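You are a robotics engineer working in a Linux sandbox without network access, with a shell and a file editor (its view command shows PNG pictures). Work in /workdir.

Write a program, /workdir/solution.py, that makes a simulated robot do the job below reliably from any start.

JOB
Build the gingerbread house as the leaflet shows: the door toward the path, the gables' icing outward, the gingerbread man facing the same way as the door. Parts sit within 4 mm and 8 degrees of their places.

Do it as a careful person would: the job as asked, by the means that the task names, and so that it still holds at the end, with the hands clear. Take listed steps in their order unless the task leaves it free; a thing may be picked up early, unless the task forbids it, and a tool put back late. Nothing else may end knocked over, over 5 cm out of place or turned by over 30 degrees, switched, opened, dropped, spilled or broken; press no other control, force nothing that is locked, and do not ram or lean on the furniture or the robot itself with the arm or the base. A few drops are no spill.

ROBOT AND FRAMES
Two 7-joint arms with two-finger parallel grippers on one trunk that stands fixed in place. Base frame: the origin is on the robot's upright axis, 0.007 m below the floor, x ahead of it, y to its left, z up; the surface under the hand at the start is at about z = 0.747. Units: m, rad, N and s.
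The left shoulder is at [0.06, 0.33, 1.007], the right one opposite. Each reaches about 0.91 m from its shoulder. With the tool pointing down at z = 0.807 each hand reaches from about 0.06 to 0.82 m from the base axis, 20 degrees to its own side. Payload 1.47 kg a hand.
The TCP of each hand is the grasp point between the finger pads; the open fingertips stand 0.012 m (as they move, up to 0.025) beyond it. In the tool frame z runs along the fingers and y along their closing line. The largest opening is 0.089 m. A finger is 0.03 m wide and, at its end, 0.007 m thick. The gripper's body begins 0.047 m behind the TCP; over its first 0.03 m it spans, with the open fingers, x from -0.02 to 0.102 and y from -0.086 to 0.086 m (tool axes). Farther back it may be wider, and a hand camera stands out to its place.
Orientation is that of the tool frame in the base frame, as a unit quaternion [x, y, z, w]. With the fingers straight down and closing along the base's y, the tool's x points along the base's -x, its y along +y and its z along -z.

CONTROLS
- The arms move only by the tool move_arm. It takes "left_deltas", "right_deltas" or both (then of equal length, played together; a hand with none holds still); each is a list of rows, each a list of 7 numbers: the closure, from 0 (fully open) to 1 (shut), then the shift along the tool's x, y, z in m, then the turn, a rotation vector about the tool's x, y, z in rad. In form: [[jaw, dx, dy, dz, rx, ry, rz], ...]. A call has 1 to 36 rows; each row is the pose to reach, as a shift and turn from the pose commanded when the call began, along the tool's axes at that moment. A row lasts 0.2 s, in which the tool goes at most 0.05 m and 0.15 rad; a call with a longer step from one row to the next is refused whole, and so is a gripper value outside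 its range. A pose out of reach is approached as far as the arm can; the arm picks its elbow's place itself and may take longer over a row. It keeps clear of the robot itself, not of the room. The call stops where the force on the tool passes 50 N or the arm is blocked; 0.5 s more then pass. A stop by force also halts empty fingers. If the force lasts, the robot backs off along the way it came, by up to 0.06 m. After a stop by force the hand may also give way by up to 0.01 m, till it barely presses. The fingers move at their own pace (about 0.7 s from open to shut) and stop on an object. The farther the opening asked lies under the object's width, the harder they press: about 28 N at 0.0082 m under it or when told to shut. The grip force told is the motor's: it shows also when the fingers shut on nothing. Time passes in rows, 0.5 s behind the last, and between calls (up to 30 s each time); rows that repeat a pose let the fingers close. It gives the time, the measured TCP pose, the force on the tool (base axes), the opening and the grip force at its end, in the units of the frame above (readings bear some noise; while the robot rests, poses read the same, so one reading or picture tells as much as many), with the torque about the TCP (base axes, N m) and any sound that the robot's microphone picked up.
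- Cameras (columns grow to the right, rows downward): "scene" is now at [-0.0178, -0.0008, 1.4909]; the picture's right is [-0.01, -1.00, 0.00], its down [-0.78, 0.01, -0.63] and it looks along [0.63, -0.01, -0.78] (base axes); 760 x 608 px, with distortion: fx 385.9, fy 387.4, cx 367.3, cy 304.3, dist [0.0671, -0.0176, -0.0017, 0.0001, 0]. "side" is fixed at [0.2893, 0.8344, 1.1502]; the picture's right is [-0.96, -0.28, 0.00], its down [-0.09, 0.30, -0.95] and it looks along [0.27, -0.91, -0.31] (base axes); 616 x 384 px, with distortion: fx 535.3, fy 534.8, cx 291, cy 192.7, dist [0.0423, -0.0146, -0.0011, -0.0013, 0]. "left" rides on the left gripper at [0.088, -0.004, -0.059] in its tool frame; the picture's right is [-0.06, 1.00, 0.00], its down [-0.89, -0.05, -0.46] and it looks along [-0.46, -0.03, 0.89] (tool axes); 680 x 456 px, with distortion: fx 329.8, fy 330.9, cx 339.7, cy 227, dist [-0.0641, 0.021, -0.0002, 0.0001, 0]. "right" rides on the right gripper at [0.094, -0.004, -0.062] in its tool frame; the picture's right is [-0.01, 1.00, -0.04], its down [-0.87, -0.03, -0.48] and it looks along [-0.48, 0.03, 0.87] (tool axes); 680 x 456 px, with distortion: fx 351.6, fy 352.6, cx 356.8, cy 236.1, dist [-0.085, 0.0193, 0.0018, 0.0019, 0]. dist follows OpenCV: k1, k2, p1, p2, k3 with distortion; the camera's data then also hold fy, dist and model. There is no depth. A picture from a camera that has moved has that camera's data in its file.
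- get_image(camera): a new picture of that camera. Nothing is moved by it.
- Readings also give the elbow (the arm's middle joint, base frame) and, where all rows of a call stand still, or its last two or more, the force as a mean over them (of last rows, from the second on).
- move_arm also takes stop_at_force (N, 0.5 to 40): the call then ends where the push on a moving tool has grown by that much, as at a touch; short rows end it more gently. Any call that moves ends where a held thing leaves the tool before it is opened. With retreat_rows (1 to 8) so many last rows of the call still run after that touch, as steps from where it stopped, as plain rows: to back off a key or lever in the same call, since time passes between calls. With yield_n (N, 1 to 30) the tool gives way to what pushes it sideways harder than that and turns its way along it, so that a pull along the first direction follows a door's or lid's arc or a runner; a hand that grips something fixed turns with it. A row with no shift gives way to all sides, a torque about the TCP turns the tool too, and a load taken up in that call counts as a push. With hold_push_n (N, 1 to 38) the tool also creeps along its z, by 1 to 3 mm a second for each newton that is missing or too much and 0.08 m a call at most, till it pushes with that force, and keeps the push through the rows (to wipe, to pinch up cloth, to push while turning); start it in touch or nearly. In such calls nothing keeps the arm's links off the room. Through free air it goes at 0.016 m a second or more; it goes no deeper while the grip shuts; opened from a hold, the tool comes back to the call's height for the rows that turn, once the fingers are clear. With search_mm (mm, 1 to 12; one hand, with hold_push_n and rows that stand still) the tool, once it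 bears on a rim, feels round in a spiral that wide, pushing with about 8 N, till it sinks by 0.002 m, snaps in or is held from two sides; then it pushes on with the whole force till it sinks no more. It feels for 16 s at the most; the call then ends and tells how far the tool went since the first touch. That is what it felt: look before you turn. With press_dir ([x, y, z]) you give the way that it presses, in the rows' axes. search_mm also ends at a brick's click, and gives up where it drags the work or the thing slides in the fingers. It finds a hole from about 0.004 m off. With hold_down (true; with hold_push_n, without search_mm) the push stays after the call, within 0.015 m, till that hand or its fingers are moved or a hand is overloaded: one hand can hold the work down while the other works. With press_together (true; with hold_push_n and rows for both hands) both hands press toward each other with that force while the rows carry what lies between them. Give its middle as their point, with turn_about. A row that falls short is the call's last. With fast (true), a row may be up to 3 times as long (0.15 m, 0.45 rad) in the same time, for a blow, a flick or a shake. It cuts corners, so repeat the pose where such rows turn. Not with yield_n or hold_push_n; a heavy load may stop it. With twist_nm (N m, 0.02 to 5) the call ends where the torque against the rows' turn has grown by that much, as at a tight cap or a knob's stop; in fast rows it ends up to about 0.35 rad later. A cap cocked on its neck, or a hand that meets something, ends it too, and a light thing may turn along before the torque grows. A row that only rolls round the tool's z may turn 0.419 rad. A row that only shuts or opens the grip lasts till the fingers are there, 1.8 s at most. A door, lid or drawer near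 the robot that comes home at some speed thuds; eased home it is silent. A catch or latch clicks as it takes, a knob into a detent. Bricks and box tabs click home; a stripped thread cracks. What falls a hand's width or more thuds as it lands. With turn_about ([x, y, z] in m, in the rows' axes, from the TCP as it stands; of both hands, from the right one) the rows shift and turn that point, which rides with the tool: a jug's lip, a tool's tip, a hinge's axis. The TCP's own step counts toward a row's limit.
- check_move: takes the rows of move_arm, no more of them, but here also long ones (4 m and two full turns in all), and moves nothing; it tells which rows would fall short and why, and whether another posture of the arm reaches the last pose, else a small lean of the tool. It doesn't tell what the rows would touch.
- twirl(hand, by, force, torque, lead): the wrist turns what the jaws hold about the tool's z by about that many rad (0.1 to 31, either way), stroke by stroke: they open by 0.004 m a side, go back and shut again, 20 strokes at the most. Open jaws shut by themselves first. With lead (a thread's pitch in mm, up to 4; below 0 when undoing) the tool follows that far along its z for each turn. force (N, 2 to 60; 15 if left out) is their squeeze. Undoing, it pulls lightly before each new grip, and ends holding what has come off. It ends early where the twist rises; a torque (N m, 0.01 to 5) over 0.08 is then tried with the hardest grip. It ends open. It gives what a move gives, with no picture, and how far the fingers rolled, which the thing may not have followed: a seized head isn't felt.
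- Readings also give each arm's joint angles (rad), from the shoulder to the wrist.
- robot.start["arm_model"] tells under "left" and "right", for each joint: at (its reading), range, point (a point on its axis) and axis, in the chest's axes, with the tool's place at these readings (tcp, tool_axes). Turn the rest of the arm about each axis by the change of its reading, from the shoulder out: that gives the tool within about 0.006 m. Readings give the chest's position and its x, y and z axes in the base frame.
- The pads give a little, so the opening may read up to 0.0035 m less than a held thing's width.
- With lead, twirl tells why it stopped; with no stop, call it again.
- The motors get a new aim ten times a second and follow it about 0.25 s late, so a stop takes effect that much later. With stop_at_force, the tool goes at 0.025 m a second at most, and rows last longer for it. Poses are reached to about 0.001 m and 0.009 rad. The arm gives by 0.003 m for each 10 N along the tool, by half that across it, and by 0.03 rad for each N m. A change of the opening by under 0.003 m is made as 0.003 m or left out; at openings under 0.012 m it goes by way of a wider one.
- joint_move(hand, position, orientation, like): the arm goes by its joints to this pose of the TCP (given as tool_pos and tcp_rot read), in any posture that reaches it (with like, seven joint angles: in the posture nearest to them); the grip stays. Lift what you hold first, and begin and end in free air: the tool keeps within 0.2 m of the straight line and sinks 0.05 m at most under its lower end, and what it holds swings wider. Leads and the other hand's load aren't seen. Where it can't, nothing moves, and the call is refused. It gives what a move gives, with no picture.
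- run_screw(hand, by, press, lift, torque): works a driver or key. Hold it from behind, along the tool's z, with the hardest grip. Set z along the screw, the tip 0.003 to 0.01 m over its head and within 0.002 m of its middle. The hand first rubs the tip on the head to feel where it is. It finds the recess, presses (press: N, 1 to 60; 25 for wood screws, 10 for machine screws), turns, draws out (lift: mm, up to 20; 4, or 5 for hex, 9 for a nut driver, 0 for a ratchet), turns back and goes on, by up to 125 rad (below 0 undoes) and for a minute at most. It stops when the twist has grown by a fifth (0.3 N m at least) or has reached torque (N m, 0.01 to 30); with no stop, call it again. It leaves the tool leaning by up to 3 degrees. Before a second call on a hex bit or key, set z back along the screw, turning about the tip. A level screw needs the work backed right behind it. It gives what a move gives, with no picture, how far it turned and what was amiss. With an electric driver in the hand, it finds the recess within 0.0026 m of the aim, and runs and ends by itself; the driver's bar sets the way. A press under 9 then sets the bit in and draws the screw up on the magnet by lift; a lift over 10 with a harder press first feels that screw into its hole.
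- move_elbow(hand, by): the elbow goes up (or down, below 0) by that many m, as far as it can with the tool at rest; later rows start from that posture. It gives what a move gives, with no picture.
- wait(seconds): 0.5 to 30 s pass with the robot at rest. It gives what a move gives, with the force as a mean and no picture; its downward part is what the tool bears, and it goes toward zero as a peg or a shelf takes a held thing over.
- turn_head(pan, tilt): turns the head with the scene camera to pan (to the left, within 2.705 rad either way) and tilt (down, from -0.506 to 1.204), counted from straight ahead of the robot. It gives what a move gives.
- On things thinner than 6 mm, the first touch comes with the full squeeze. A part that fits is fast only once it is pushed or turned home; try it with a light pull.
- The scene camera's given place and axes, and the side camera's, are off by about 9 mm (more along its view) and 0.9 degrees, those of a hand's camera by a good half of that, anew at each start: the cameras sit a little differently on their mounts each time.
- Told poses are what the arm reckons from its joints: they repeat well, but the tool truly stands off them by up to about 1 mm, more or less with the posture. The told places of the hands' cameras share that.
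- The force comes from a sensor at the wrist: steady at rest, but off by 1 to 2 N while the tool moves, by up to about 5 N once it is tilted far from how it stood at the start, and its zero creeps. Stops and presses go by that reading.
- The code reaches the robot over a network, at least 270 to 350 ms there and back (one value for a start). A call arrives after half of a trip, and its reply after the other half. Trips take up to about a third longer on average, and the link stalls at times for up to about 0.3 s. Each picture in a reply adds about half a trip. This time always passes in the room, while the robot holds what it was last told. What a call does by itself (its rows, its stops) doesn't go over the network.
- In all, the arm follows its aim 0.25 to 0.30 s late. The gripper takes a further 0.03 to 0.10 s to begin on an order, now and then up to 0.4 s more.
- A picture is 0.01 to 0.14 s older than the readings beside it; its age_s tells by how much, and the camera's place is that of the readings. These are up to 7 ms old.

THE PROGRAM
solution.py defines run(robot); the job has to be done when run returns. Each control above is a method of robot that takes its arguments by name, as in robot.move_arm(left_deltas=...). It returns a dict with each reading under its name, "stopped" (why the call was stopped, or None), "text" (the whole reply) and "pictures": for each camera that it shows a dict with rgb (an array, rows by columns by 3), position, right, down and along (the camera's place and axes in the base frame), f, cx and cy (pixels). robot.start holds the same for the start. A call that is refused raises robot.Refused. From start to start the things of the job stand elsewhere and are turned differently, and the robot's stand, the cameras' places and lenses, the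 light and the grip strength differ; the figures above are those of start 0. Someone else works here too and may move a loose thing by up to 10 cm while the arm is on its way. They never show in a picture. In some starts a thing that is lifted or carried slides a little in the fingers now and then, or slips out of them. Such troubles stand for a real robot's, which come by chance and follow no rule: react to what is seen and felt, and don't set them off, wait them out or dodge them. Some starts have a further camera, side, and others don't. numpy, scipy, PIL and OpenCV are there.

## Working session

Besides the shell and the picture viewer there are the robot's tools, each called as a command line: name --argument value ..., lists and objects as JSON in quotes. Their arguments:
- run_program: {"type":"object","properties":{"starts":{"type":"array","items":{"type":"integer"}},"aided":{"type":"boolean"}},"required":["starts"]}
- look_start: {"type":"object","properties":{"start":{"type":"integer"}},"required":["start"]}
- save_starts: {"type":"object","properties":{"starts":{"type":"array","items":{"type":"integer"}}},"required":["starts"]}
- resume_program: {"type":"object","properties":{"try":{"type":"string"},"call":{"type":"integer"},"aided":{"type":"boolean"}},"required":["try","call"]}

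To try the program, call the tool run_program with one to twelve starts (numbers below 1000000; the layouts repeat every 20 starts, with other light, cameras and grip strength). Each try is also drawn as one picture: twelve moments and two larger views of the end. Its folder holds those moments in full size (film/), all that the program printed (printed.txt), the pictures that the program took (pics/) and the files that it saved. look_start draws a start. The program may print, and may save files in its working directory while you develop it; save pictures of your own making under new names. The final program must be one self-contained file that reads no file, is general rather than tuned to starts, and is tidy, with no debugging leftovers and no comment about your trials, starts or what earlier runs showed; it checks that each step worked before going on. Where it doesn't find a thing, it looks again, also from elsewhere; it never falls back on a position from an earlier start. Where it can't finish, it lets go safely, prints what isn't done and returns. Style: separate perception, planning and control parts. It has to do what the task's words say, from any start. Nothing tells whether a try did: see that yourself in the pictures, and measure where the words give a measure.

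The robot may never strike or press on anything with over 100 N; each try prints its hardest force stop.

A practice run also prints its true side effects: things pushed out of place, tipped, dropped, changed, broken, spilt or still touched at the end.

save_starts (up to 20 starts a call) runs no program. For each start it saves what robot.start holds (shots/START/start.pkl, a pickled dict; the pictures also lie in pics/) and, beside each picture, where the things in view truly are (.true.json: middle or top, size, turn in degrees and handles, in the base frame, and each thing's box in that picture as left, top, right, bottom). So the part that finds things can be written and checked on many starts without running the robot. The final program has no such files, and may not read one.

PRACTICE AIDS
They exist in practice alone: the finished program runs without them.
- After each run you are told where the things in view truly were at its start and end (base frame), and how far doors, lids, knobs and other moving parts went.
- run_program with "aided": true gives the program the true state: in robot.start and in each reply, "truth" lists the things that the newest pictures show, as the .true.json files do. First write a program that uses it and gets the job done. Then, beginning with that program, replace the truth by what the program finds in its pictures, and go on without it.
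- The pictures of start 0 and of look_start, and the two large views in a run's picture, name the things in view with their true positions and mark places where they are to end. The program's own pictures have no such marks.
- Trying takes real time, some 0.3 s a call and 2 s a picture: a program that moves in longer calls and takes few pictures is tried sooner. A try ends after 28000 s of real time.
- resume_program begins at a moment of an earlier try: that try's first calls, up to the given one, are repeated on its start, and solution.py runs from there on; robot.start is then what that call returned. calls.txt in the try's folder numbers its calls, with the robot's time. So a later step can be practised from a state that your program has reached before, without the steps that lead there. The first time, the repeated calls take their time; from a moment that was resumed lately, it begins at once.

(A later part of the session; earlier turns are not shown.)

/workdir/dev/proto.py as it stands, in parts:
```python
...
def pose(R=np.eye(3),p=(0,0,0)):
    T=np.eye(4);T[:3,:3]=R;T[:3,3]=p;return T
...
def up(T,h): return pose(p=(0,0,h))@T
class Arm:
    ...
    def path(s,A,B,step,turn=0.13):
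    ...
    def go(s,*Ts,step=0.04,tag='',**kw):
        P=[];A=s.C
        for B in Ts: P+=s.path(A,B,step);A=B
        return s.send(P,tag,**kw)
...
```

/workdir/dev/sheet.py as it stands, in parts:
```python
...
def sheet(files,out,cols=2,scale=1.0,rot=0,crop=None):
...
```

```bash
cd /workdir; grep -il broken -r runs/006* | head; tail -5 runs/006_start11/calls.txt | cut -c1-300; ls runs/006_start11/pics | head -8; ls runs/006_start11/pics | wc -l; awk '/^===== roof/{on=1} /^===== gingerbread man/{on=0} on' runs/006_start11/printed.txt | sed 's/: the force on the tool changed.*//; s/q \[[^]]*\]//' | cut -c1-200
```

```text
201 347.9 s move_arm
202 350.1 s move_arm
203 351.7 s move_arm
204 352.0 s get_image
205 356.4 s move_arm
000_left.json
000_left.png
000_right.json
000_right.png
000_scene.json
000_scene.png
000_side.json
000_side.png
142
===== roof panel
t128 left park err [-1.2  0.1 -0.9] [ 5. -1. -4.] f [-0.1  0.  -0.4] w 0.0236 0.1   
plan 0.54 (180, -35, 180)
t134 right to part err [-0.6 -0.6 -1.1] [-10.   1.  -3.] f [ 0.6  1.  -1. ] w 0.034 0.0   
t136 right hover err [-0.5 -0.2 -1.3] [-7.  1. -2.] f [ 0.4  1.1 -1. ] w 0.034 0.1   
t137 right hover err [-0.8 -0.3 -1.1] [-7.  3. -2.] f [ 0.7  0.9 -1. ] w 0.034 0.1   
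t138 right down err [-0.3 -0.6 -0.9] [-7.  1. -2.] f [ 0.3  0.8 -0.7] w 0.034 0.1   
t140 right grip  err [-0.3 -0.9 -1.1] [-7.  3. -2.] f [ 0.4  0.7 -0.5] w 0.0184 27.9   
t141 right lift err [-0.5 -0.8 -0.9] [-7.  3. -2.] f [ 0.6  0.9 -1.8] w 0.0184 27.8   
   INHAND [ 0. -1.  0.] tilt 0 exp 0 dyaw 0
t147 right carry err [-0.5  0.3 -0.5] [7. 1. 2.] f [-0.1  0.1 -0.1] w 0.0184 28.0   
   INHAND [-1.  1.  0.] tilt 35 exp 35 dyaw 0
t150 right above err [-1.   0.1 -1.6] [6. 2. 2.] f [ 0.1 -0.2 -0.3] w 0.0184 28.0   
t152 right in err [-1.2  0.  -1.8] [6. 2. 2.] f [ 0.2 -0.1 -0.6] w 0.0184 27.8   
t155 right seat err [-1.3 -0.2  1.2] [ 3.  3. -0.] f [ 0.3 -0.1  0.6] w 0.0184 28.5  stopped in row 7 (right hand)
t156 right grip open err [ 0.  -0.1  0. ] [ 0. -0.  0.] f [ 0.1 -0.1  0.2] w 0.034 0.0   
t158 right out err [ 0.  -0.1  0.5] [ 1. -2.  0.] f [ 0.5 -0.2 -0.1] w 0.034 0.0   
   PLACED [-1. -0. -0.] tilt 35 yaw 0.0
===== roof panel
plan 0.54 (0, -18, 0)
t163 right to part err [1.4 0.2 0.5] [-2. -1. -2.] f [ 0.9  0.5 -0.1] w 0.034 0.0   
t164 right hover err [ 0.6 -0.4  0.6] [-2. -1. -2.] f [ 0.8  0.5 -0.4] w 0.034 0.0   
t166 right hover err [ 0.5 -0.2  0.4] [-2. -1. -2.] f [ 0.7  0.4 -0.4] w 0.034 0.0   
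t167 right down err [ 1.3 -0.1  0.2] [-2. -1. -2.] f [ 0.6  0.6 -0.2] w 0.034 0.1   
t168 right grip  err [ 1.1 -0.1 -0.2] [-2. -1. -2.] f [ 0.4  0.4 -0.5] w 0.018 28.2   
t170 right lift err [ 0.6 -0.1  0.7] [-2. -1. -2.] f [ 0.4  0.3 -1. ] w 0.0175 27.8   
   INHAND [ 0.  0. -0.] tilt 0 exp 0 dyaw 0
t176 right carry err [1.  0.6 0.9] [-7.  2.  1.] f [ 0.5  0.  -0.4] w 0.0173 28.0   
   INHAND [-0. -0. -1.] tilt 35 exp 35 dyaw 0
t179 right above err [ 0.5  0.4 -0.5] [-3. -0. -0.] f [ 0.5  0.2 -0.6] w 0.0173 28.7   
t181 right in err [ 0.3  0.3 -0.4] [-3. -0. -0.] f [ 0.4 -0.2 -0.5] w 0.0173 28.2   
t183 right seat err [0.8 0.3 2.1] [0. 2. 2.] f [0.7 0.  0.8] w 0.0173 27.9  stopped in row 7 (right hand)
t185 right grip open err [0. 0. 0.] [-0.  0.  0.] f [ 0.7 -0.1  0. ] w 0.0343 0.1   
t186 right out err [-0.9 -0.2  0.2] [ 0. -0.  0.] f [ 0.4 -0.1 -0.3] w 0.0343 0.1   
   PLACED [ 1.  1. -0.] tilt 35 yaw 0.0
===== gingerbread chimney
plan 1.34 (0, 0, 0)
t195 right to part err [ 0.2 -1.4  0.5] [-1.  2. -5.] f [ 0.6 -0.2 -0.2] w 0.0464 0.1   
t196 right hover err [ 0.5 -0.6  0.2] [-1.  2. -7.] f [ 0.3 -0.4  0.3] w 0.0464 0.1   
t198 right hover err [ 0.2 -1.   0.3] [ 2.  1. -7.] f [ 0.2 -0.3  0.2] w 0.0464 0.1   
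t199 right down err [ 0.4 -1.1  0.5] [-1.  2. -5.] f [0.5 0.  0.4] w 0.0464 0.2   
t201 right grip  err [ 0.3 -1.1  0.7] [ 2.  1. -5.] f [ 0.4 -0.3  0.3] w 0.026 28.1   
t202 right lift err [ 0.1 -0.9  0. ] [ 3. -1. -7.] f [ 0.3 -0.2 -0.2] w 0.026 27.8   
   INHAND [ 2. -1.  0.] tilt 0 exp 0 dyaw 0
t212 right carry err [-1.3  0.3 -0.7] [-3.  0. -6.] f [ 0.5 -0.3 -0.1] w 0.026 28.1   
   INHAND [-0. -0.  1.] tilt 1 exp 0 dyaw 0
t215 right above err [-0.5  0.3 -0.2] [-3.  0. -6.] f [ 0.4  0.  -0.2] w 0.026 28.5   
t217 right in err [-0.2  0.4  0.2] [-3.  0. -3.] f [ 0.6 -0.2  0.1] w 0.026 27.9   
t219 right seat err [-0.2  0.4  4. ] [-3.  0. -3.] f [ 0.6 -0.1  0.9] w 0.026 27.9  stopped in row 5 (right hand)
t221 right grip open err [0. 0. 0.] [ 0.  0. -0.] f [ 0.5 -0.4  0. ] w 0.046 0.0   
t223 right out err [-0.4 -0.1 -0.2] [ 1. -2. -3.] f [ 0.4 -0.2 -0.4] w 0.046 0.0   
   PLACED [1. 1. 2.] tilt 0 yaw 0.0
```

View /workdir/runs/006_start11/film.png

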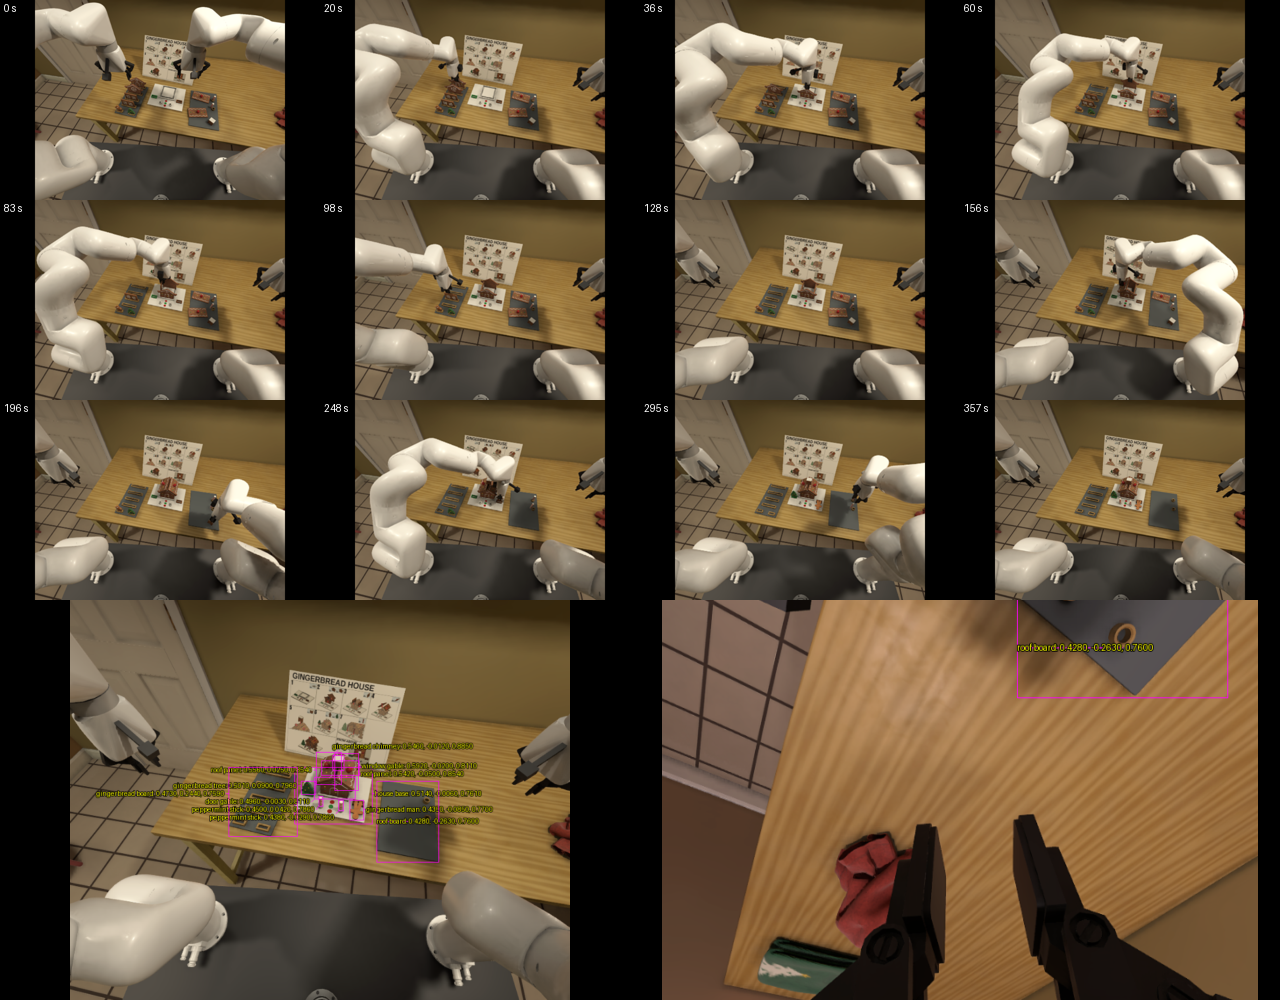

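```bash
cd /workdir; echo "def run(robot): pass" > solution.py; sed -n '78,130p' runs/006_start11/calls.txt | tr '\n' ';'
```

```text
78 134.3 s get_image;79 135.5 s move_arm;80 135.8 s get_image;81 137.0 s move_arm;82 138.4 s move_arm;83 139.8 s move_arm;84 141.4 s move_arm;85 141.7 s get_image;86 147.3 s move_arm;87 147.6 s get_image;88 148.0 s get_image;89 150.1 s move_arm;90 152.4 s move_arm;91 154.6 s move_arm;92 156.0 s move_arm;93 157.7 s move_arm;94 157.9 s get_image;95 162.7 s move_arm;96 163.0 s get_image;97 164.2 s move_arm;98 164.5 s get_image;99 165.7 s move_arm;100 167.1 s move_arm;101 168.5 s move_arm;102 170.1 s move_arm;103 170.4 s get_image;104 175.8 s move_arm;105 176.1 s get_image;106 176.5 s get_image;107 178.6 s move_arm;108 180.8 s move_arm;109 183.3 s move_arm;110 184.7 s move_arm;111 186.3 s move_arm;112 186.7 s get_image;113 194.9 s move_arm;114 195.2 s get_image;115 196.3 s move_arm;116 196.6 s get_image;117 197.8 s move_arm;118 199.2 s move_arm;119 200.9 s move_arm;120 202.5 s move_arm;121 202.8 s get_image;122 211.0 s move_arm;123 212.4 s move_arm;124 212.7 s get_image;125 213.1 s get_image;126 215.2 s move_arm;127 217.4 s move_arm;128 219.3 s move_arm;129 220.9 s move_arm;130 222.6 s move_arm;
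```

resume_program --try "006_start11" --call 130

```text
start 11: the program ran to its end; ended at 223 s after 0 calls; force stops 0; side effects: gb roof1 broken; picture: runs/007_start11/film.png
truly, at the start (base frame, m): house base middle [0.514, -0.006, 0.761], turned -100.0 degrees; door gable middle [0.587, 0.221, 0.81], turned -101.0 degrees; window gable middle [0.523, 0.234, 0.81], turned -101.0 degrees; side wall middle [0.413, 0.256, 0.792], turned 79.0 degrees; roof panel middle [0.389, -0.214, 0.771], turned 3.0 degrees; side wall middle [0.466, 0.245, 0.792], turned 79.0 degrees; roof panel middle [0.519, -0.252, 0.771], turned 161.0 degrees; gingerbread chimney middle [0.321, -0.29, 0.778], turned 48.0 degrees; gingerbread tree middle [0.353, 0.225, 0.795], turned -98.0 degrees; gingerbread man middle [0.37, 0.307, 0.792], turned -102.0 degrees; peppermint stick middle [0.434, -0.309, 0.785], turned 111.0 degrees; peppermint stick middle [0.495, -0.332, 0.785], turned 161.0 degrees; gingerbread board middle [0.474, 0.244, 0.759], turned -101.0 degrees; roof board middle [0.429, -0.261, 0.76], turned -97.0 degrees; gingerbread leaflet middle [0.772, -0.011, 0.882], turned -102.0 degrees
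truly, at the end (base frame, m): house base middle [0.514, -0.006, 0.761], turned -100.0 degrees; door gable middle [0.495, -0.003, 0.811], turned -100.0 degrees; window gable middle [0.592, -0.02, 0.811], turned 80.0 degrees; side wall middle [0.553, 0.034, 0.793], turned 170.0 degrees; roof panel middle [0.551, 0.026, 0.854], turned -100.0 degrees; side wall middle [0.537, -0.057, 0.793], turned 170.0 degrees; roof panel middle [0.539, -0.049, 0.854], turned -100.0 degrees; gingerbread chimney middle [0.545, -0.012, 0.885], turned -100.0 degrees; gingerbread tree middle [0.353, 0.225, 0.795], turned -98.0 degrees; gingerbread man middle [0.37, 0.307, 0.792], turned -102.0 degrees; peppermint stick middle [0.434, -0.309, 0.785], turned 111.0 degrees; peppermint stick middle [0.495, -0.332, 0.785], turned 161.0 degrees; gingerbread leaflet middle [0.772, -0.011, 0.882], turned -102.0 degrees; gingerbread board middle [0.474, 0.244, 0.759], turned -101.0 degrees; roof board middle [0.429, -0.261, 0.76], turned -97.0 degrees
```

resume_program --try "006_start11" --call 94

```text
start 11: the program ran to its end; ended at 158 s after 0 calls; force stops 0; side effects: none; picture: runs/008_start11/film.png
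truly, at the start (base frame, m): house base middle [0.514, -0.006, 0.761], turned -100.0 degrees; door gable middle [0.587, 0.221, 0.81], turned -101.0 degrees; window gable middle [0.523, 0.234, 0.81], turned -101.0 degrees; side wall middle [0.413, 0.256, 0.792], turned 79.0 degrees; roof panel middle [0.389, -0.214, 0.771], turned 3.0 degrees; side wall middle [0.466, 0.245, 0.792], turned 79.0 degrees; roof panel middle [0.519, -0.252, 0.771], turned 161.0 degrees; gingerbread chimney middle [0.321, -0.29, 0.778], turned 48.0 degrees; gingerbread tree middle [0.353, 0.225, 0.795], turned -98.0 degrees; gingerbread man middle [0.37, 0.307, 0.792], turned -102.0 degrees; peppermint stick middle [0.434, -0.309, 0.785], turned 111.0 degrees; peppermint stick middle [0.495, -0.332, 0.785], turned 161.0 degrees; gingerbread board middle [0.474, 0.244, 0.759], turned -101.0 degrees; roof board middle [0.429, -0.261, 0.76], turned -97.0 degrees; gingerbread leaflet middle [0.772, -0.011, 0.882], turned -102.0 degrees
truly, at the end (base frame, m): house base middle [0.514, -0.006, 0.761], turned -100.0 degrees; door gable middle [0.496, -0.002, 0.811], turned -100.0 degrees; window gable middle [0.592, -0.02, 0.811], turned 80.0 degrees; side wall middle [0.553, 0.034, 0.793], turned 170.0 degrees; roof panel middle [0.551, 0.027, 0.854], turned -100.0 degrees; side wall middle [0.537, -0.057, 0.793], turned 170.0 degrees; roof panel middle [0.519, -0.252, 0.771], turned 161.0 degrees; gingerbread chimney middle [0.321, -0.29, 0.778], turned 48.0 degrees; gingerbread tree middle [0.353, 0.225, 0.795], turned -98.0 degrees; gingerbread man middle [0.37, 0.307, 0.792], turned -102.0 degrees; peppermint stick middle [0.434, -0.309, 0.785], turned 111.0 degrees; peppermint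 stick middle [0.495, -0.332, 0.785], turned 161.0 degrees; gingerbread leaflet middle [0.772, -0.011, 0.882], turned -102.0 degrees; gingerbread board middle [0.474, 0.244, 0.759], turned -101.0 degrees; roof board middle [0.429, -0.261, 0.76], turned -97.0 degrees
```

resume_program --try "006_start11" --call 103

```text
start 11: the program ran to its end; ended at 171 s after 0 calls; force stops 0; side effects: gb roof1 broken; gb roof1 is still touched; picture: runs/009_start11/film.png
truly, at the start (base frame, m): house base middle [0.514, -0.006, 0.761], turned -100.0 degrees; door gable middle [0.587, 0.221, 0.81], turned -101.0 degrees; window gable middle [0.523, 0.234, 0.81], turned -101.0 degrees; side wall middle [0.413, 0.256, 0.792], turned 79.0 degrees; roof panel middle [0.389, -0.214, 0.771], turned 3.0 degrees; side wall middle [0.466, 0.245, 0.792], turned 79.0 degrees; roof panel middle [0.519, -0.252, 0.771], turned 161.0 degrees; gingerbread chimney middle [0.321, -0.29, 0.778], turned 48.0 degrees; gingerbread tree middle [0.353, 0.225, 0.795], turned -98.0 degrees; gingerbread man middle [0.37, 0.307, 0.792], turned -102.0 degrees; peppermint stick middle [0.434, -0.309, 0.785], turned 111.0 degrees; peppermint stick middle [0.495, -0.332, 0.785], turned 161.0 degrees; gingerbread board middle [0.474, 0.244, 0.759], turned -101.0 degrees; roof board middle [0.429, -0.261, 0.76], turned -97.0 degrees; gingerbread leaflet middle [0.772, -0.011, 0.882], turned -102.0 degrees
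truly, at the end (base frame, m): house base middle [0.514, -0.006, 0.761], turned -100.0 degrees; door gable middle [0.496, -0.002, 0.811], turned -100.0 degrees; window gable middle [0.592, -0.02, 0.811], turned 80.0 degrees; side wall middle [0.553, 0.034, 0.793], turned 170.0 degrees; roof panel middle [0.551, 0.027, 0.854], turned -100.0 degrees; side wall middle [0.537, -0.057, 0.793], turned 170.0 degrees; roof panel middle [0.519, -0.252, 0.802], turned 161.0 degrees; gingerbread chimney middle [0.321, -0.29, 0.778], turned 48.0 degrees; gingerbread tree middle [0.353, 0.225, 0.795], turned -98.0 degrees; gingerbread man middle [0.37, 0.307, 0.792], turned -102.0 degrees; peppermint stick middle [0.434, -0.309, 0.785], turned 111.0 degrees; peppermint stick middle [0.495, -0.332, 0.785], turned 161.0 degrees; roof board middle [0.429, -0.261, 0.76], turned -97.0 degrees; gingerbread leaflet middle [0.772, -0.011, 0.882], turned -102.0 degrees; gingerbread board middle [0.474, 0.244, 0.759], turned -101.0 degrees
```

resume_program --try "006_start11" --call 101

```text
start 11: the program ran to its end; ended at 169 s after 0 calls; force stops 0; side effects: gb roof1 is still touched; picture: runs/010_start11/film.png
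truly, at the start (base frame, m): house base middle [0.514, -0.006, 0.761], turned -100.0 degrees; door gable middle [0.587, 0.221, 0.81], turned -101.0 degrees; window gable middle [0.523, 0.234, 0.81], turned -101.0 degrees; side wall middle [0.413, 0.256, 0.792], turned 79.0 degrees; roof panel middle [0.389, -0.214, 0.771], turned 3.0 degrees; side wall middle [0.466, 0.245, 0.792], turned 79.0 degrees; roof panel middle [0.519, -0.252, 0.771], turned 161.0 degrees; gingerbread chimney middle [0.321, -0.29, 0.778], turned 48.0 degrees; gingerbread tree middle [0.353, 0.225, 0.795], turned -98.0 degrees; gingerbread man middle [0.37, 0.307, 0.792], turned -102.0 degrees; peppermint stick middle [0.434, -0.309, 0.785], turned 111.0 degrees; peppermint stick middle [0.495, -0.332, 0.785], turned 161.0 degrees; gingerbread board middle [0.474, 0.244, 0.759], turned -101.0 degrees; roof board middle [0.429, -0.261, 0.76], turned -97.0 degrees; gingerbread leaflet middle [0.772, -0.011, 0.882], turned -102.0 degrees
truly, at the end (base frame, m): house base middle [0.514, -0.006, 0.761], turned -100.0 degrees; door gable middle [0.496, -0.002, 0.811], turned -100.0 degrees; window gable middle [0.592, -0.02, 0.811], turned 80.0 degrees; side wall middle [0.553, 0.034, 0.793], turned 170.0 degrees; roof panel middle [0.551, 0.027, 0.854], turned -100.0 degrees; side wall middle [0.537, -0.057, 0.793], turned 170.0 degrees; roof panel middle [0.519, -0.252, 0.771], turned 161.0 degrees; gingerbread chimney middle [0.321, -0.29, 0.778], turned 48.0 degrees; gingerbread tree middle [0.353, 0.225, 0.795], turned -98.0 degrees; gingerbread man middle [0.37, 0.307, 0.792], turned -102.0 degrees; peppermint stick middle [0.434, -0.309, 0.785], turned 111.0 degrees; peppermint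 stick middle [0.495, -0.332, 0.785], turned 161.0 degrees; roof board middle [0.429, -0.261, 0.76], turned -97.0 degrees; gingerbread leaflet middle [0.772, -0.011, 0.882], turned -102.0 degrees; gingerbread board middle [0.474, 0.244, 0.759], turned -101.0 degrees
```

```bash
cd /workdir; cat > solution.py <<'E'
def run(robot):
    for i in range(3):
        r=robot.wait(seconds=1.5)
        print(r['right_width'],r['right_gripper_force'],r['right_wrist_force'],[l for l in r['text'].split('\n') if 'heard' in l])
E
```

```text
(no output)
```

resume_program --try "006_start11" --call 101

```text
start 11: the program ran to its end; ended at 176 s after 3 calls; force stops 0; side effects: gb roof1 broken; gb roof1 is still touched; picture: runs/011_start11/film.png
truly, at the start (base frame, m): house base middle [0.514, -0.006, 0.761], turned -100.0 degrees; door gable middle [0.587, 0.221, 0.81], turned -101.0 degrees; window gable middle [0.523, 0.234, 0.81], turned -101.0 degrees; side wall middle [0.413, 0.256, 0.792], turned 79.0 degrees; roof panel middle [0.389, -0.214, 0.771], turned 3.0 degrees; side wall middle [0.466, 0.245, 0.792], turned 79.0 degrees; roof panel middle [0.519, -0.252, 0.771], turned 161.0 degrees; gingerbread chimney middle [0.321, -0.29, 0.778], turned 48.0 degrees; gingerbread tree middle [0.353, 0.225, 0.795], turned -98.0 degrees; gingerbread man middle [0.37, 0.307, 0.792], turned -102.0 degrees; peppermint stick middle [0.434, -0.309, 0.785], turned 111.0 degrees; peppermint stick middle [0.495, -0.332, 0.785], turned 161.0 degrees; gingerbread board middle [0.474, 0.244, 0.759], turned -101.0 degrees; roof board middle [0.429, -0.261, 0.76], turned -97.0 degrees; gingerbread leaflet middle [0.772, -0.011, 0.882], turned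 -102.0 degrees
truly, at the end (base frame, m): house base middle [0.514, -0.006, 0.761], turned -100.0 degrees; door gable middle [0.496, -0.002, 0.811], turned -100.0 degrees; window gable middle [0.592, -0.02, 0.811], turned 80.0 degrees; side wall middle [0.553, 0.034, 0.793], turned 170.0 degrees; roof panel middle [0.551, 0.027, 0.854], turned -100.0 degrees; side wall middle [0.537, -0.057, 0.793], turned 170.0 degrees; roof panel middle [0.519, -0.252, 0.772], turned 161.0 degrees; gingerbread chimney middle [0.321, -0.29, 0.778], turned 48.0 degrees; gingerbread tree middle [0.353, 0.225, 0.795], turned -98.0 degrees; gingerbread man middle [0.37, 0.307, 0.792], turned -102.0 degrees; peppermint stick middle [0.434, -0.309, 0.785], turned 111.0 degrees; peppermint stick middle [0.495, -0.332, 0.785], turned 161.0 degrees; roof board middle [0.429, -0.261, 0.76], turned -97.0 degrees; gingerbread leaflet middle [0.772, -0.011, 0.882], turned -102.0 degrees; gingerbread board middle [0.474, 0.244, 0.759], turned -101.0 degrees
0.0173 28.0 [0.7, 0.5, -0.4] []
0.0173 27.7 [0.5, 0.6, -0.5] []
0.0173 28.3 [0.4, 0.3, -0.4] []
```

```bash
cd /workdir; cat > solution.py <<'E'
def run(robot):
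    def show(t,r): print(t,r['right_width'],r['right_gripper_force'],r['right_wrist_force'],r['stopped'],[l for l in r['text'].split('\n') if 'heard' in l])
    z=[0]*6
    for w in (.019,.018,.017,.016):
        r=robot.move_arm(right_deltas=[[1-.03/.089]+z]*2)
        r=robot.move_arm(right_deltas=[[1-w/.089]+z]*2);show(w,r)
        r=robot.wait(seconds=3);show(w,r)
    r=robot.move_arm(right_deltas=[[1-w/.089,0,0,-.01*k,0,0,0] for k in (1,2,3,4)]);show('lift',r)
    r=robot.wait(seconds=8);show(w,r)
E
```

```text
(no output)
```

resume_program --try "006_start11" --call 100

```text
start 11: the program ran to its end; ended at 204 s after 14 calls; force stops 0; side effects: gb roof1 is still touched; picture: runs/012_start11/film.png
truly, at the start (base frame, m): house base middle [0.514, -0.006, 0.761], turned -100.0 degrees; door gable middle [0.587, 0.221, 0.81], turned -101.0 degrees; window gable middle [0.523, 0.234, 0.81], turned -101.0 degrees; side wall middle [0.413, 0.256, 0.792], turned 79.0 degrees; roof panel middle [0.389, -0.214, 0.771], turned 3.0 degrees; side wall middle [0.466, 0.245, 0.792], turned 79.0 degrees; roof panel middle [0.519, -0.252, 0.771], turned 161.0 degrees; gingerbread chimney middle [0.321, -0.29, 0.778], turned 48.0 degrees; gingerbread tree middle [0.353, 0.225, 0.795], turned -98.0 degrees; gingerbread man middle [0.37, 0.307, 0.792], turned -102.0 degrees; peppermint stick middle [0.434, -0.309, 0.785], turned 111.0 degrees; peppermint stick middle [0.495, -0.332, 0.785], turned 161.0 degrees; gingerbread board middle [0.474, 0.244, 0.759], turned -101.0 degrees; roof board middle [0.429, -0.261, 0.76], turned -97.0 degrees; gingerbread leaflet middle [0.772, -0.011, 0.882], turned -102.0 degrees
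truly, at the end (base frame, m): house base middle [0.514, -0.006, 0.761], turned -100.0 degrees; door gable middle [0.496, -0.002, 0.811], turned -100.0 degrees; window gable middle [0.592, -0.02, 0.811], turned 80.0 degrees; side wall middle [0.553, 0.034, 0.793], turned 170.0 degrees; roof panel middle [0.551, 0.027, 0.854], turned -100.0 degrees; side wall middle [0.537, -0.057, 0.793], turned 170.0 degrees; roof panel middle [0.53, -0.256, 0.81], turned 161.0 degrees; gingerbread chimney middle [0.321, -0.29, 0.778], turned 48.0 degrees; gingerbread tree middle [0.353, 0.225, 0.795], turned -98.0 degrees; gingerbread man middle [0.37, 0.307, 0.792], turned -102.0 degrees; peppermint stick middle [0.434, -0.309, 0.785], turned 111.0 degrees; peppermint stick middle [0.495, -0.332, 0.785], turned 161.0 degrees; roof board middle [0.429, -0.261, 0.76], turned -97.0 degrees; gingerbread leaflet middle [0.772, -0.011, 0.882], turned -102.0 degrees; gingerbread board middle [0.474, 0.244, 0.759], turned -101.0 degrees
0.019 0.0192 0.1 [0.6, 0.5, -0.4] None []
0.019 0.0192 0.2 [0.6, 0.4, -0.6] None []
0.018 0.0187 2.2 [0.6, 0.4, -0.5] None []
0.018 0.0187 1.9 [0.8, 0.4, -0.5] None []
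0.017 0.0187 5.0 [0.5, 0.4, -0.3] None []
0.017 0.0187 5.0 [0.6, 0.5, -0.6] None []
0.016 0.0187 7.3 [0.6, 0.3, -0.3] None []
0.016 0.0187 7.7 [0.9, 0.4, -0.2] None []
lift 0.0187 7.4 [0.6, 0.4, -1.2] None []
0.016 0.0187 8.0 [0.7, 0.4, -1.3] None []
```

```bash
cd /workdir; cat tab.py; python3 - <<'E'
import pickle,json,glob,numpy as np
for s in (1,2,3,4,6,7,8,10,11,13,17,19):
    try: L=pickle.load(open(f'runs/006_start{s}/log.pkl','rb'))
    except Exception as e: print(s,'nolog');continue
    th={}
    for f in glob.glob(f'shots/{s}/pics/*.true.json'):
        j=json.load(open(f)); j=j if isinstance(j,list) else j.get('things',j)
        for t in j: th[(t['name'],tuple(np.round(t['centre'],2)))]=t
    out=[]
    for side in L:
        for tag,C,T,q in L[side]:
            if tag=='down':
                p=(C@[0,0,.0195,1])[:2]
                d=[(np.linalg.norm(p-t['centre'][:2]),t['name']) for t in th.values() if 'board' not in t['name']]
                m=min(d)
                if m[0]>.004: out.append((side,m[1],round(m[0],3)))
    print(s,out)
E
```

```text
import json,glob,pickle
for s in range(20):
    d=pickle.load(open(f'shots/{s}/start.pkl','rb'))
    print('---',s, d['left_tool_pos'], d['right_tool_pos'], d['head pan, tilt'], {c:(p['rgb'].shape[:2],p['f']) for c,p in d['pictures'].items()})
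    seen={}
    for f in glob.glob(f'shots/{s}/pics/*.true.json'):
        for t in json.load(open(f))['things']:
            seen[(t['name'],tuple(t['centre']))]=t
    for k in sorted(seen):
        t=seen[k]; print('  ',t['name'].ljust(20),t['centre'],t['size'],t['yaw'],t['tilt'],t['foot_top_z'],{a:b for a,b in t.items() if a not in('name','centre','size','yaw','tilt','foot_top_z','box')} or '')
1 [('right', 'roof panel', np.float64(0.009))]
2 nolog
3 [('right', 'roof panel', np.float64(0.009)), ('right', 'roof panel', np.float64(0.009))]
4 [('right', 'roof panel', np.float64(0.005)), ('right', 'roof panel', np.float64(0.009))]
6 [('right', 'roof panel', np.float64(0.009)), ('right', 'roof panel', np.float64(0.009))]
7 [('right', 'roof panel', np.float64(0.005)), ('right', 'roof panel', np.float64(0.009))]
8 [('right', 'roof panel', np.float64(0.009)), ('right', 'roof panel', np.float64(0.005))]
10 nolog
11 [('right', 'roof panel', np.float64(0.005)), ('right', 'roof panel', np.float64(0.009))]
13 nolog
17 [('right', 'roof panel', np.float64(0.009)), ('right', 'roof panel', np.float64(0.005))]
19 [('right', 'roof panel', np.float64(0.005)), ('right', 'roof panel', np.float64(0.009))]
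```

```bash
cd /workdir; cat dev/sheet.py; ls runs/006_start7/pics | grep png | tr '\n' ' '; python3 dev/sheet.py /tmp/a.png 3 0.75 0 $(for s in 1 2 3 4 6 7 8 10 13; do ls runs/006_start$s/pics/*left.png | sed -n 3p; done)
```

```text
import sys
from PIL import Image, ImageDraw
def sheet(files,out,cols=2,scale=1.0,rot=0,crop=None):
    ims=[Image.open(f).convert('RGB') for f in files]
    if crop: ims=[i.crop(crop) for i in ims]
    ims=[i.rotate(rot).resize((int(i.width*scale),int(i.height*scale)),Image.LANCZOS) for i in ims]
    w=max(i.width for i in ims);h=max(i.height for i in ims)
    W=Image.new('RGB',(w*cols,h*((len(ims)+cols-1)//cols)))
    for k,(i,f) in enumerate(zip(ims,files)):
        ImageDraw.Draw(i).text((3,3),'/'.join(f.split('/')[-3:]),fill=(255,255,0))
        W.paste(i,((k%cols)*w,(k//cols)*h))
    W.save(out)
if __name__=='__main__':
    sheet(sys.argv[5:],sys.argv[1],int(sys.argv[2]),float(sys.argv[3]),int(sys.argv[4]))
000_left.png 000_right.png 000_scene.png 000_side.png 004_scene.png 006_left.png 009_left.png 015_left.png 017_left.png 018_scene.png 020_left.png 022_left.png 028_left.png 031_left.png 032_left.png 040_left.png 042_left.png 045_left.png 051_left.png 054_left.png 055_left.png 061_left.png 064_left.png 066_left.png 072_left.png 075_left.png 076_left.png 082_left.png 086_right.png 088_right.png 094_right.png 097_right.png 098_right.png 105_right.png 108_right.png 110_right.png 116_right.png 118_right.png 119_right.png 126_right.png 129_right.png 131_right.png 136_right.png 139_right.png 140_right.png 147_right.png 151_left.png 153_left.png 158_left.png 162_left.png 163_scene.png 165_left.png 167_left.png 172_left.png 175_left.png 176_left.png 182_left.png 186_right.png 188_right.png 194_right.png 196_right.png 197_scene.png 199_right.png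 201_right.png 206_right.png 209_right.png 210_right.png 216_right.png 
```

View /tmp/a.png

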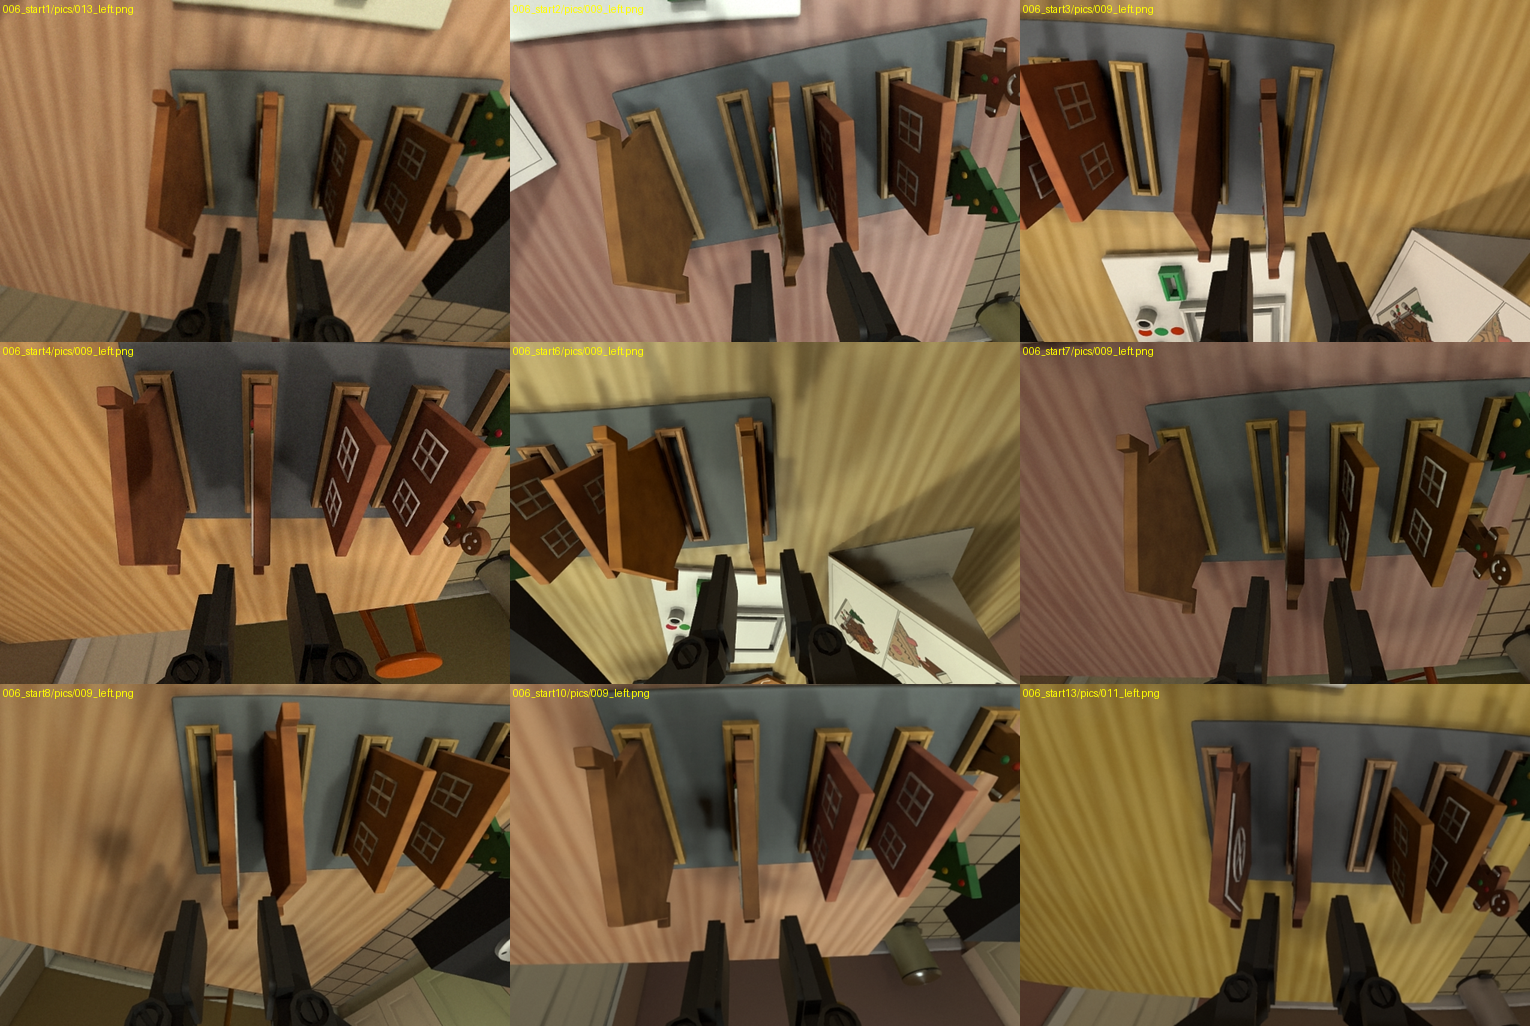

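```bash
cd /workdir; python3 - <<'E'
import glob,sys
sys.path.insert(0,'dev')
from sheet import sheet
f=sorted(glob.glob('runs/006_start19/pics/*.png'))[5:]
print(len(f))
sel=[f[6*k+4] for k in range(11)]
sheet(sel,'/tmp/a.png',4,0.95,0,(140,40,560,440))
E
```

```text
66
```

View /tmp/a.png

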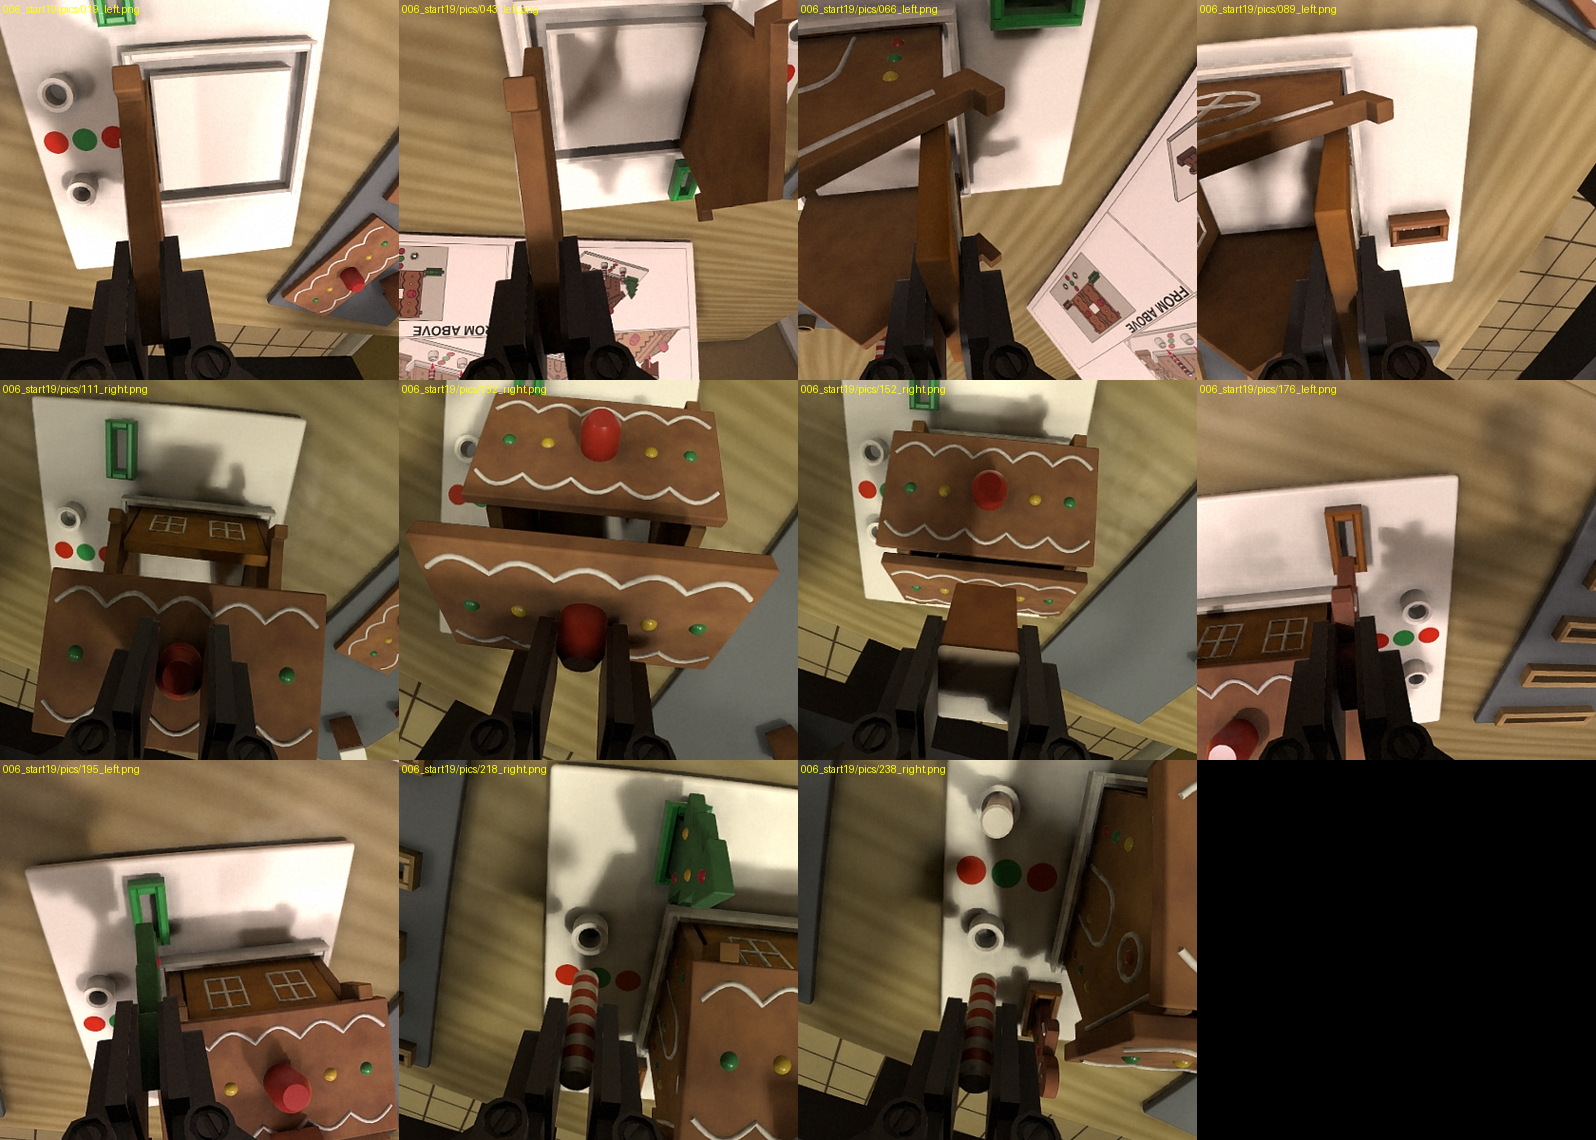

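```bash
cd /workdir; head -18 runs/006_start7/calls.txt | tr '\n' ';'; sed -n 1,14p runs/006_start7/printed.txt | cut -c1-170
python3 - <<'E'
s=open('dev/proto.py').read()
head=s[:s.index('def run(robot)')]
open('dev/proto_arm.py','w').write(head)
open('solution.py','w').write(head+'''
def run(robot):
    a=Arm(robot,'left');a.jaw=1
    def see():
        for t in robot.get_image(camera='left')['truth']:
            if t['name']=='door gable': print('   ',t['centre'],t['yaw'],t['tilt'],a.T[:3,3].round(3))
    see()
    a.go(up(a.C,.022),step=.01,tag='lift');see()
    for k in range(4):
        a.go(pose(p=(0,-.05,0))@a.C,step=.01,tag='side');see()
''')
E
```

```text
1 3.1 s move_arm;2 6.2 s move_arm;3 6.4 s get_image;4 10.2 s move_arm;5 10.5 s get_image;6 11.7 s move_arm;7 11.9 s get_image;8 13.1 s move_arm;9 14.5 s move_arm;10 16.2 s move_arm;11 17.8 s move_arm;12 18.1 s get_image;13 20.1 s move_arm;14 20.4 s get_image;15 20.8 s get_image;16 23.4 s move_arm;17 23.7 s get_image;18 24.8 s move_arm;t3 left park err [-1.2 -0.2  0. ] [-3. -2. -2.] f [ 0.  -0.2  0. ] w 0.089 0.1 q [ 0.3 -0.6 -0.5  2.3 -0.3  1.4 -2.2]  
t6 right park err [ 0.4 -0.5 -0.7] [-2.  1. -2.] f [ 0.2 -0.2  0. ] w 0.089 0.1 q [ 0.6 -0.8 -0.7  2.3 -0.4  1.5 -2. ]  
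===== door gable
plan 0.0 (0, 0, 0)
t10 left to part err [-0.1  0.3  0.6] [ 5.  4. -4.] f [ 0.  -0.2  0. ] w 0.024 0.0 q [ 0.5  0.  -0.2  2.2  0.   0.9 -1.5]  
t12 left hover err [-0.6  0.1  0.2] [ 3.  3. -1.] f [ 0.  -0.2  0.1] w 0.024 0.1 q [ 0.5  0.  -0.2  2.2  0.   0.9 -1.5]  
t13 left hover err [-0.9  0.2  0.1] [ 3.  3. -1.] f [ 0.1 -0.2  0. ] w 0.024 0.0 q [ 0.5  0.  -0.2  2.2  0.   0.9 -1.5]  
t14 left down err [-0.6  0.2  0.3] [ 2.  1. -1.] f [ 0.1 -0.3 -0.2] w 0.024 0.0 q [ 0.5  0.1 -0.2  2.3  0.   0.8 -1.5]  
t16 left grip  err [-0.7  0.3  0.4] [ 3.  3. -1.] f [0.  0.  0.1] w 0.0077 27.8 q [ 0.5  0.1 -0.2  2.3  0.   0.8 -1.5]  
t18 left lift err [-0.4  0.   0.2] [ 3.  3. -1.] f [ 0.1 -0.2 -0.9] w 0.0077 27.7 q [ 0.5  0.1 -0.2  2.2  0.   0.9 -1.5]  
   INHAND [-0.  0. -0.] tilt 0 exp 0 dyaw 0
t20 left carry err [-28.  224.4  90. ] [   4.   -4. 2875.] f [ 0.   0.  -0.2] w 0.0 23.2 q [ 0.5 -0.  -0.2  2.  -0.   1.2 -1.1] stopped in row 6 (left hand): the held thi
   INHAND [  -2.   22. -140.] tilt 0 exp 0 dyaw -12
LOST
```

resume_program --try "006_start7" --call 10 --aided true

```text
start 7: the program ran to its end; ended at 28 s after 11 calls; force stops 0; side effects: gb front is still touched; picture: runs/013_start7/film.png
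truly, at the start (base frame, m): house base middle [0.541, -0.064, 0.758], turned -100.0 degrees; door gable middle [0.492, 0.188, 0.808], turned 78.0 degrees; window gable middle [0.576, 0.181, 0.808], turned 82.0 degrees; side wall middle [0.4, 0.205, 0.789], turned 82.0 degrees; roof panel middle [0.423, -0.292, 0.769], turned -77.0 degrees; side wall middle [0.454, 0.197, 0.789], turned -99.0 degrees; roof panel middle [0.58, -0.411, 0.769], turned -143.0 degrees; gingerbread chimney middle [0.35, -0.433, 0.776], turned -43.0 degrees; gingerbread tree middle [0.342, 0.17, 0.792], turned 82.0 degrees; gingerbread man middle [0.353, 0.254, 0.789], turned 82.0 degrees; peppermint stick middle [0.411, -0.421, 0.783], turned 130.0 degrees; peppermint stick middle [0.498, -0.46, 0.783], turned -25.0 degrees; gingerbread board middle [0.462, 0.196, 0.756], turned -98.0 degrees; roof board middle [0.45, -0.371, 0.758], turned -102.0 degrees; gingerbread leaflet middle [0.802, -0.139, 0.879], turned -86.0 degrees
truly, at the end (base frame, m): house base middle [0.541, -0.064, 0.758], turned -100.0 degrees; door gable middle [0.492, -0.012, 0.824], turned 78.0 degrees; window gable middle [0.576, 0.181, 0.808], turned 82.0 degrees; side wall middle [0.4, 0.205, 0.789], turned 82.0 degrees; roof panel middle [0.423, -0.292, 0.769], turned -77.0 degrees; side wall middle [0.454, 0.197, 0.789], turned -99.0 degrees; roof panel middle [0.58, -0.411, 0.769], turned -143.0 degrees; gingerbread chimney middle [0.35, -0.433, 0.776], turned -43.0 degrees; gingerbread tree middle [0.342, 0.17, 0.792], turned 82.0 degrees; gingerbread man middle [0.353, 0.254, 0.789], turned 82.0 degrees; peppermint stick middle [0.411, -0.421, 0.783], turned 130.0 degrees; peppermint stick middle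 [0.498, -0.46, 0.783], turned -25.0 degrees; gingerbread board middle [0.462, 0.196, 0.756], turned -98.0 degrees; roof board middle [0.45, -0.371, 0.758], turned -102.0 degrees; gingerbread leaflet middle [0.802, -0.139, 0.879], turned -86.0 degrees
    [0.492, 0.188, 0.808] 78.0 0 [0.491 0.188 0.855]
t18 left lift err [ 0.6 -0.3  0. ] [ 0.  0. -0.] f [ 0.1 -0.2 -0.6] w 0.0077 28.1 q [ 0.5  0.1 -0.2  2.2  0.   0.8 -1.5]  
    [0.492, 0.188, 0.83] 78.0 0 [0.492 0.188 0.877]
t20 left side err [ 0.1 -0.5 -0.6] [ 0. -0. -0.] f [-0.1  0.1 -0.7] w 0.0077 27.7 q [ 0.6  0.1 -0.1  2.2  0.   0.8 -1.4]  
    [0.492, 0.139, 0.829] 78.0 0 [0.491 0.138 0.876]
t23 left side err [ 0.  -0.4 -1. ] [-2. -1. -0.] f [-0.1  0.  -0.7] w 0.0077 27.6 q [ 0.6  0.2 -0.1  2.1  0.   0.9 -1.3]  
    [0.492, 0.089, 0.829] 78.0 0 [0.491 0.088 0.876]
t25 left side err [ 0.2  0.3 -1.6] [-2. -1. -0.] f [ 0.1  0.1 -0.9] w 0.0077 28.0 q [ 0.7  0.3 -0.1  2.   0.   0.9 -1.2]  
    [0.492, 0.038, 0.824] 78.0 0 [0.492 0.039 0.875]
t28 left side err [ 0.  -0.8 -1.4] [ 0.  0. -0.] f [ 0.   0.  -0.7] w 0.0077 28.5 q [ 0.7  0.4 -0.1  1.8  0.   0.9 -1.1]  
    [0.492, -0.012, 0.824] 78.0 0 [ 0.491 -0.012  0.876]
```

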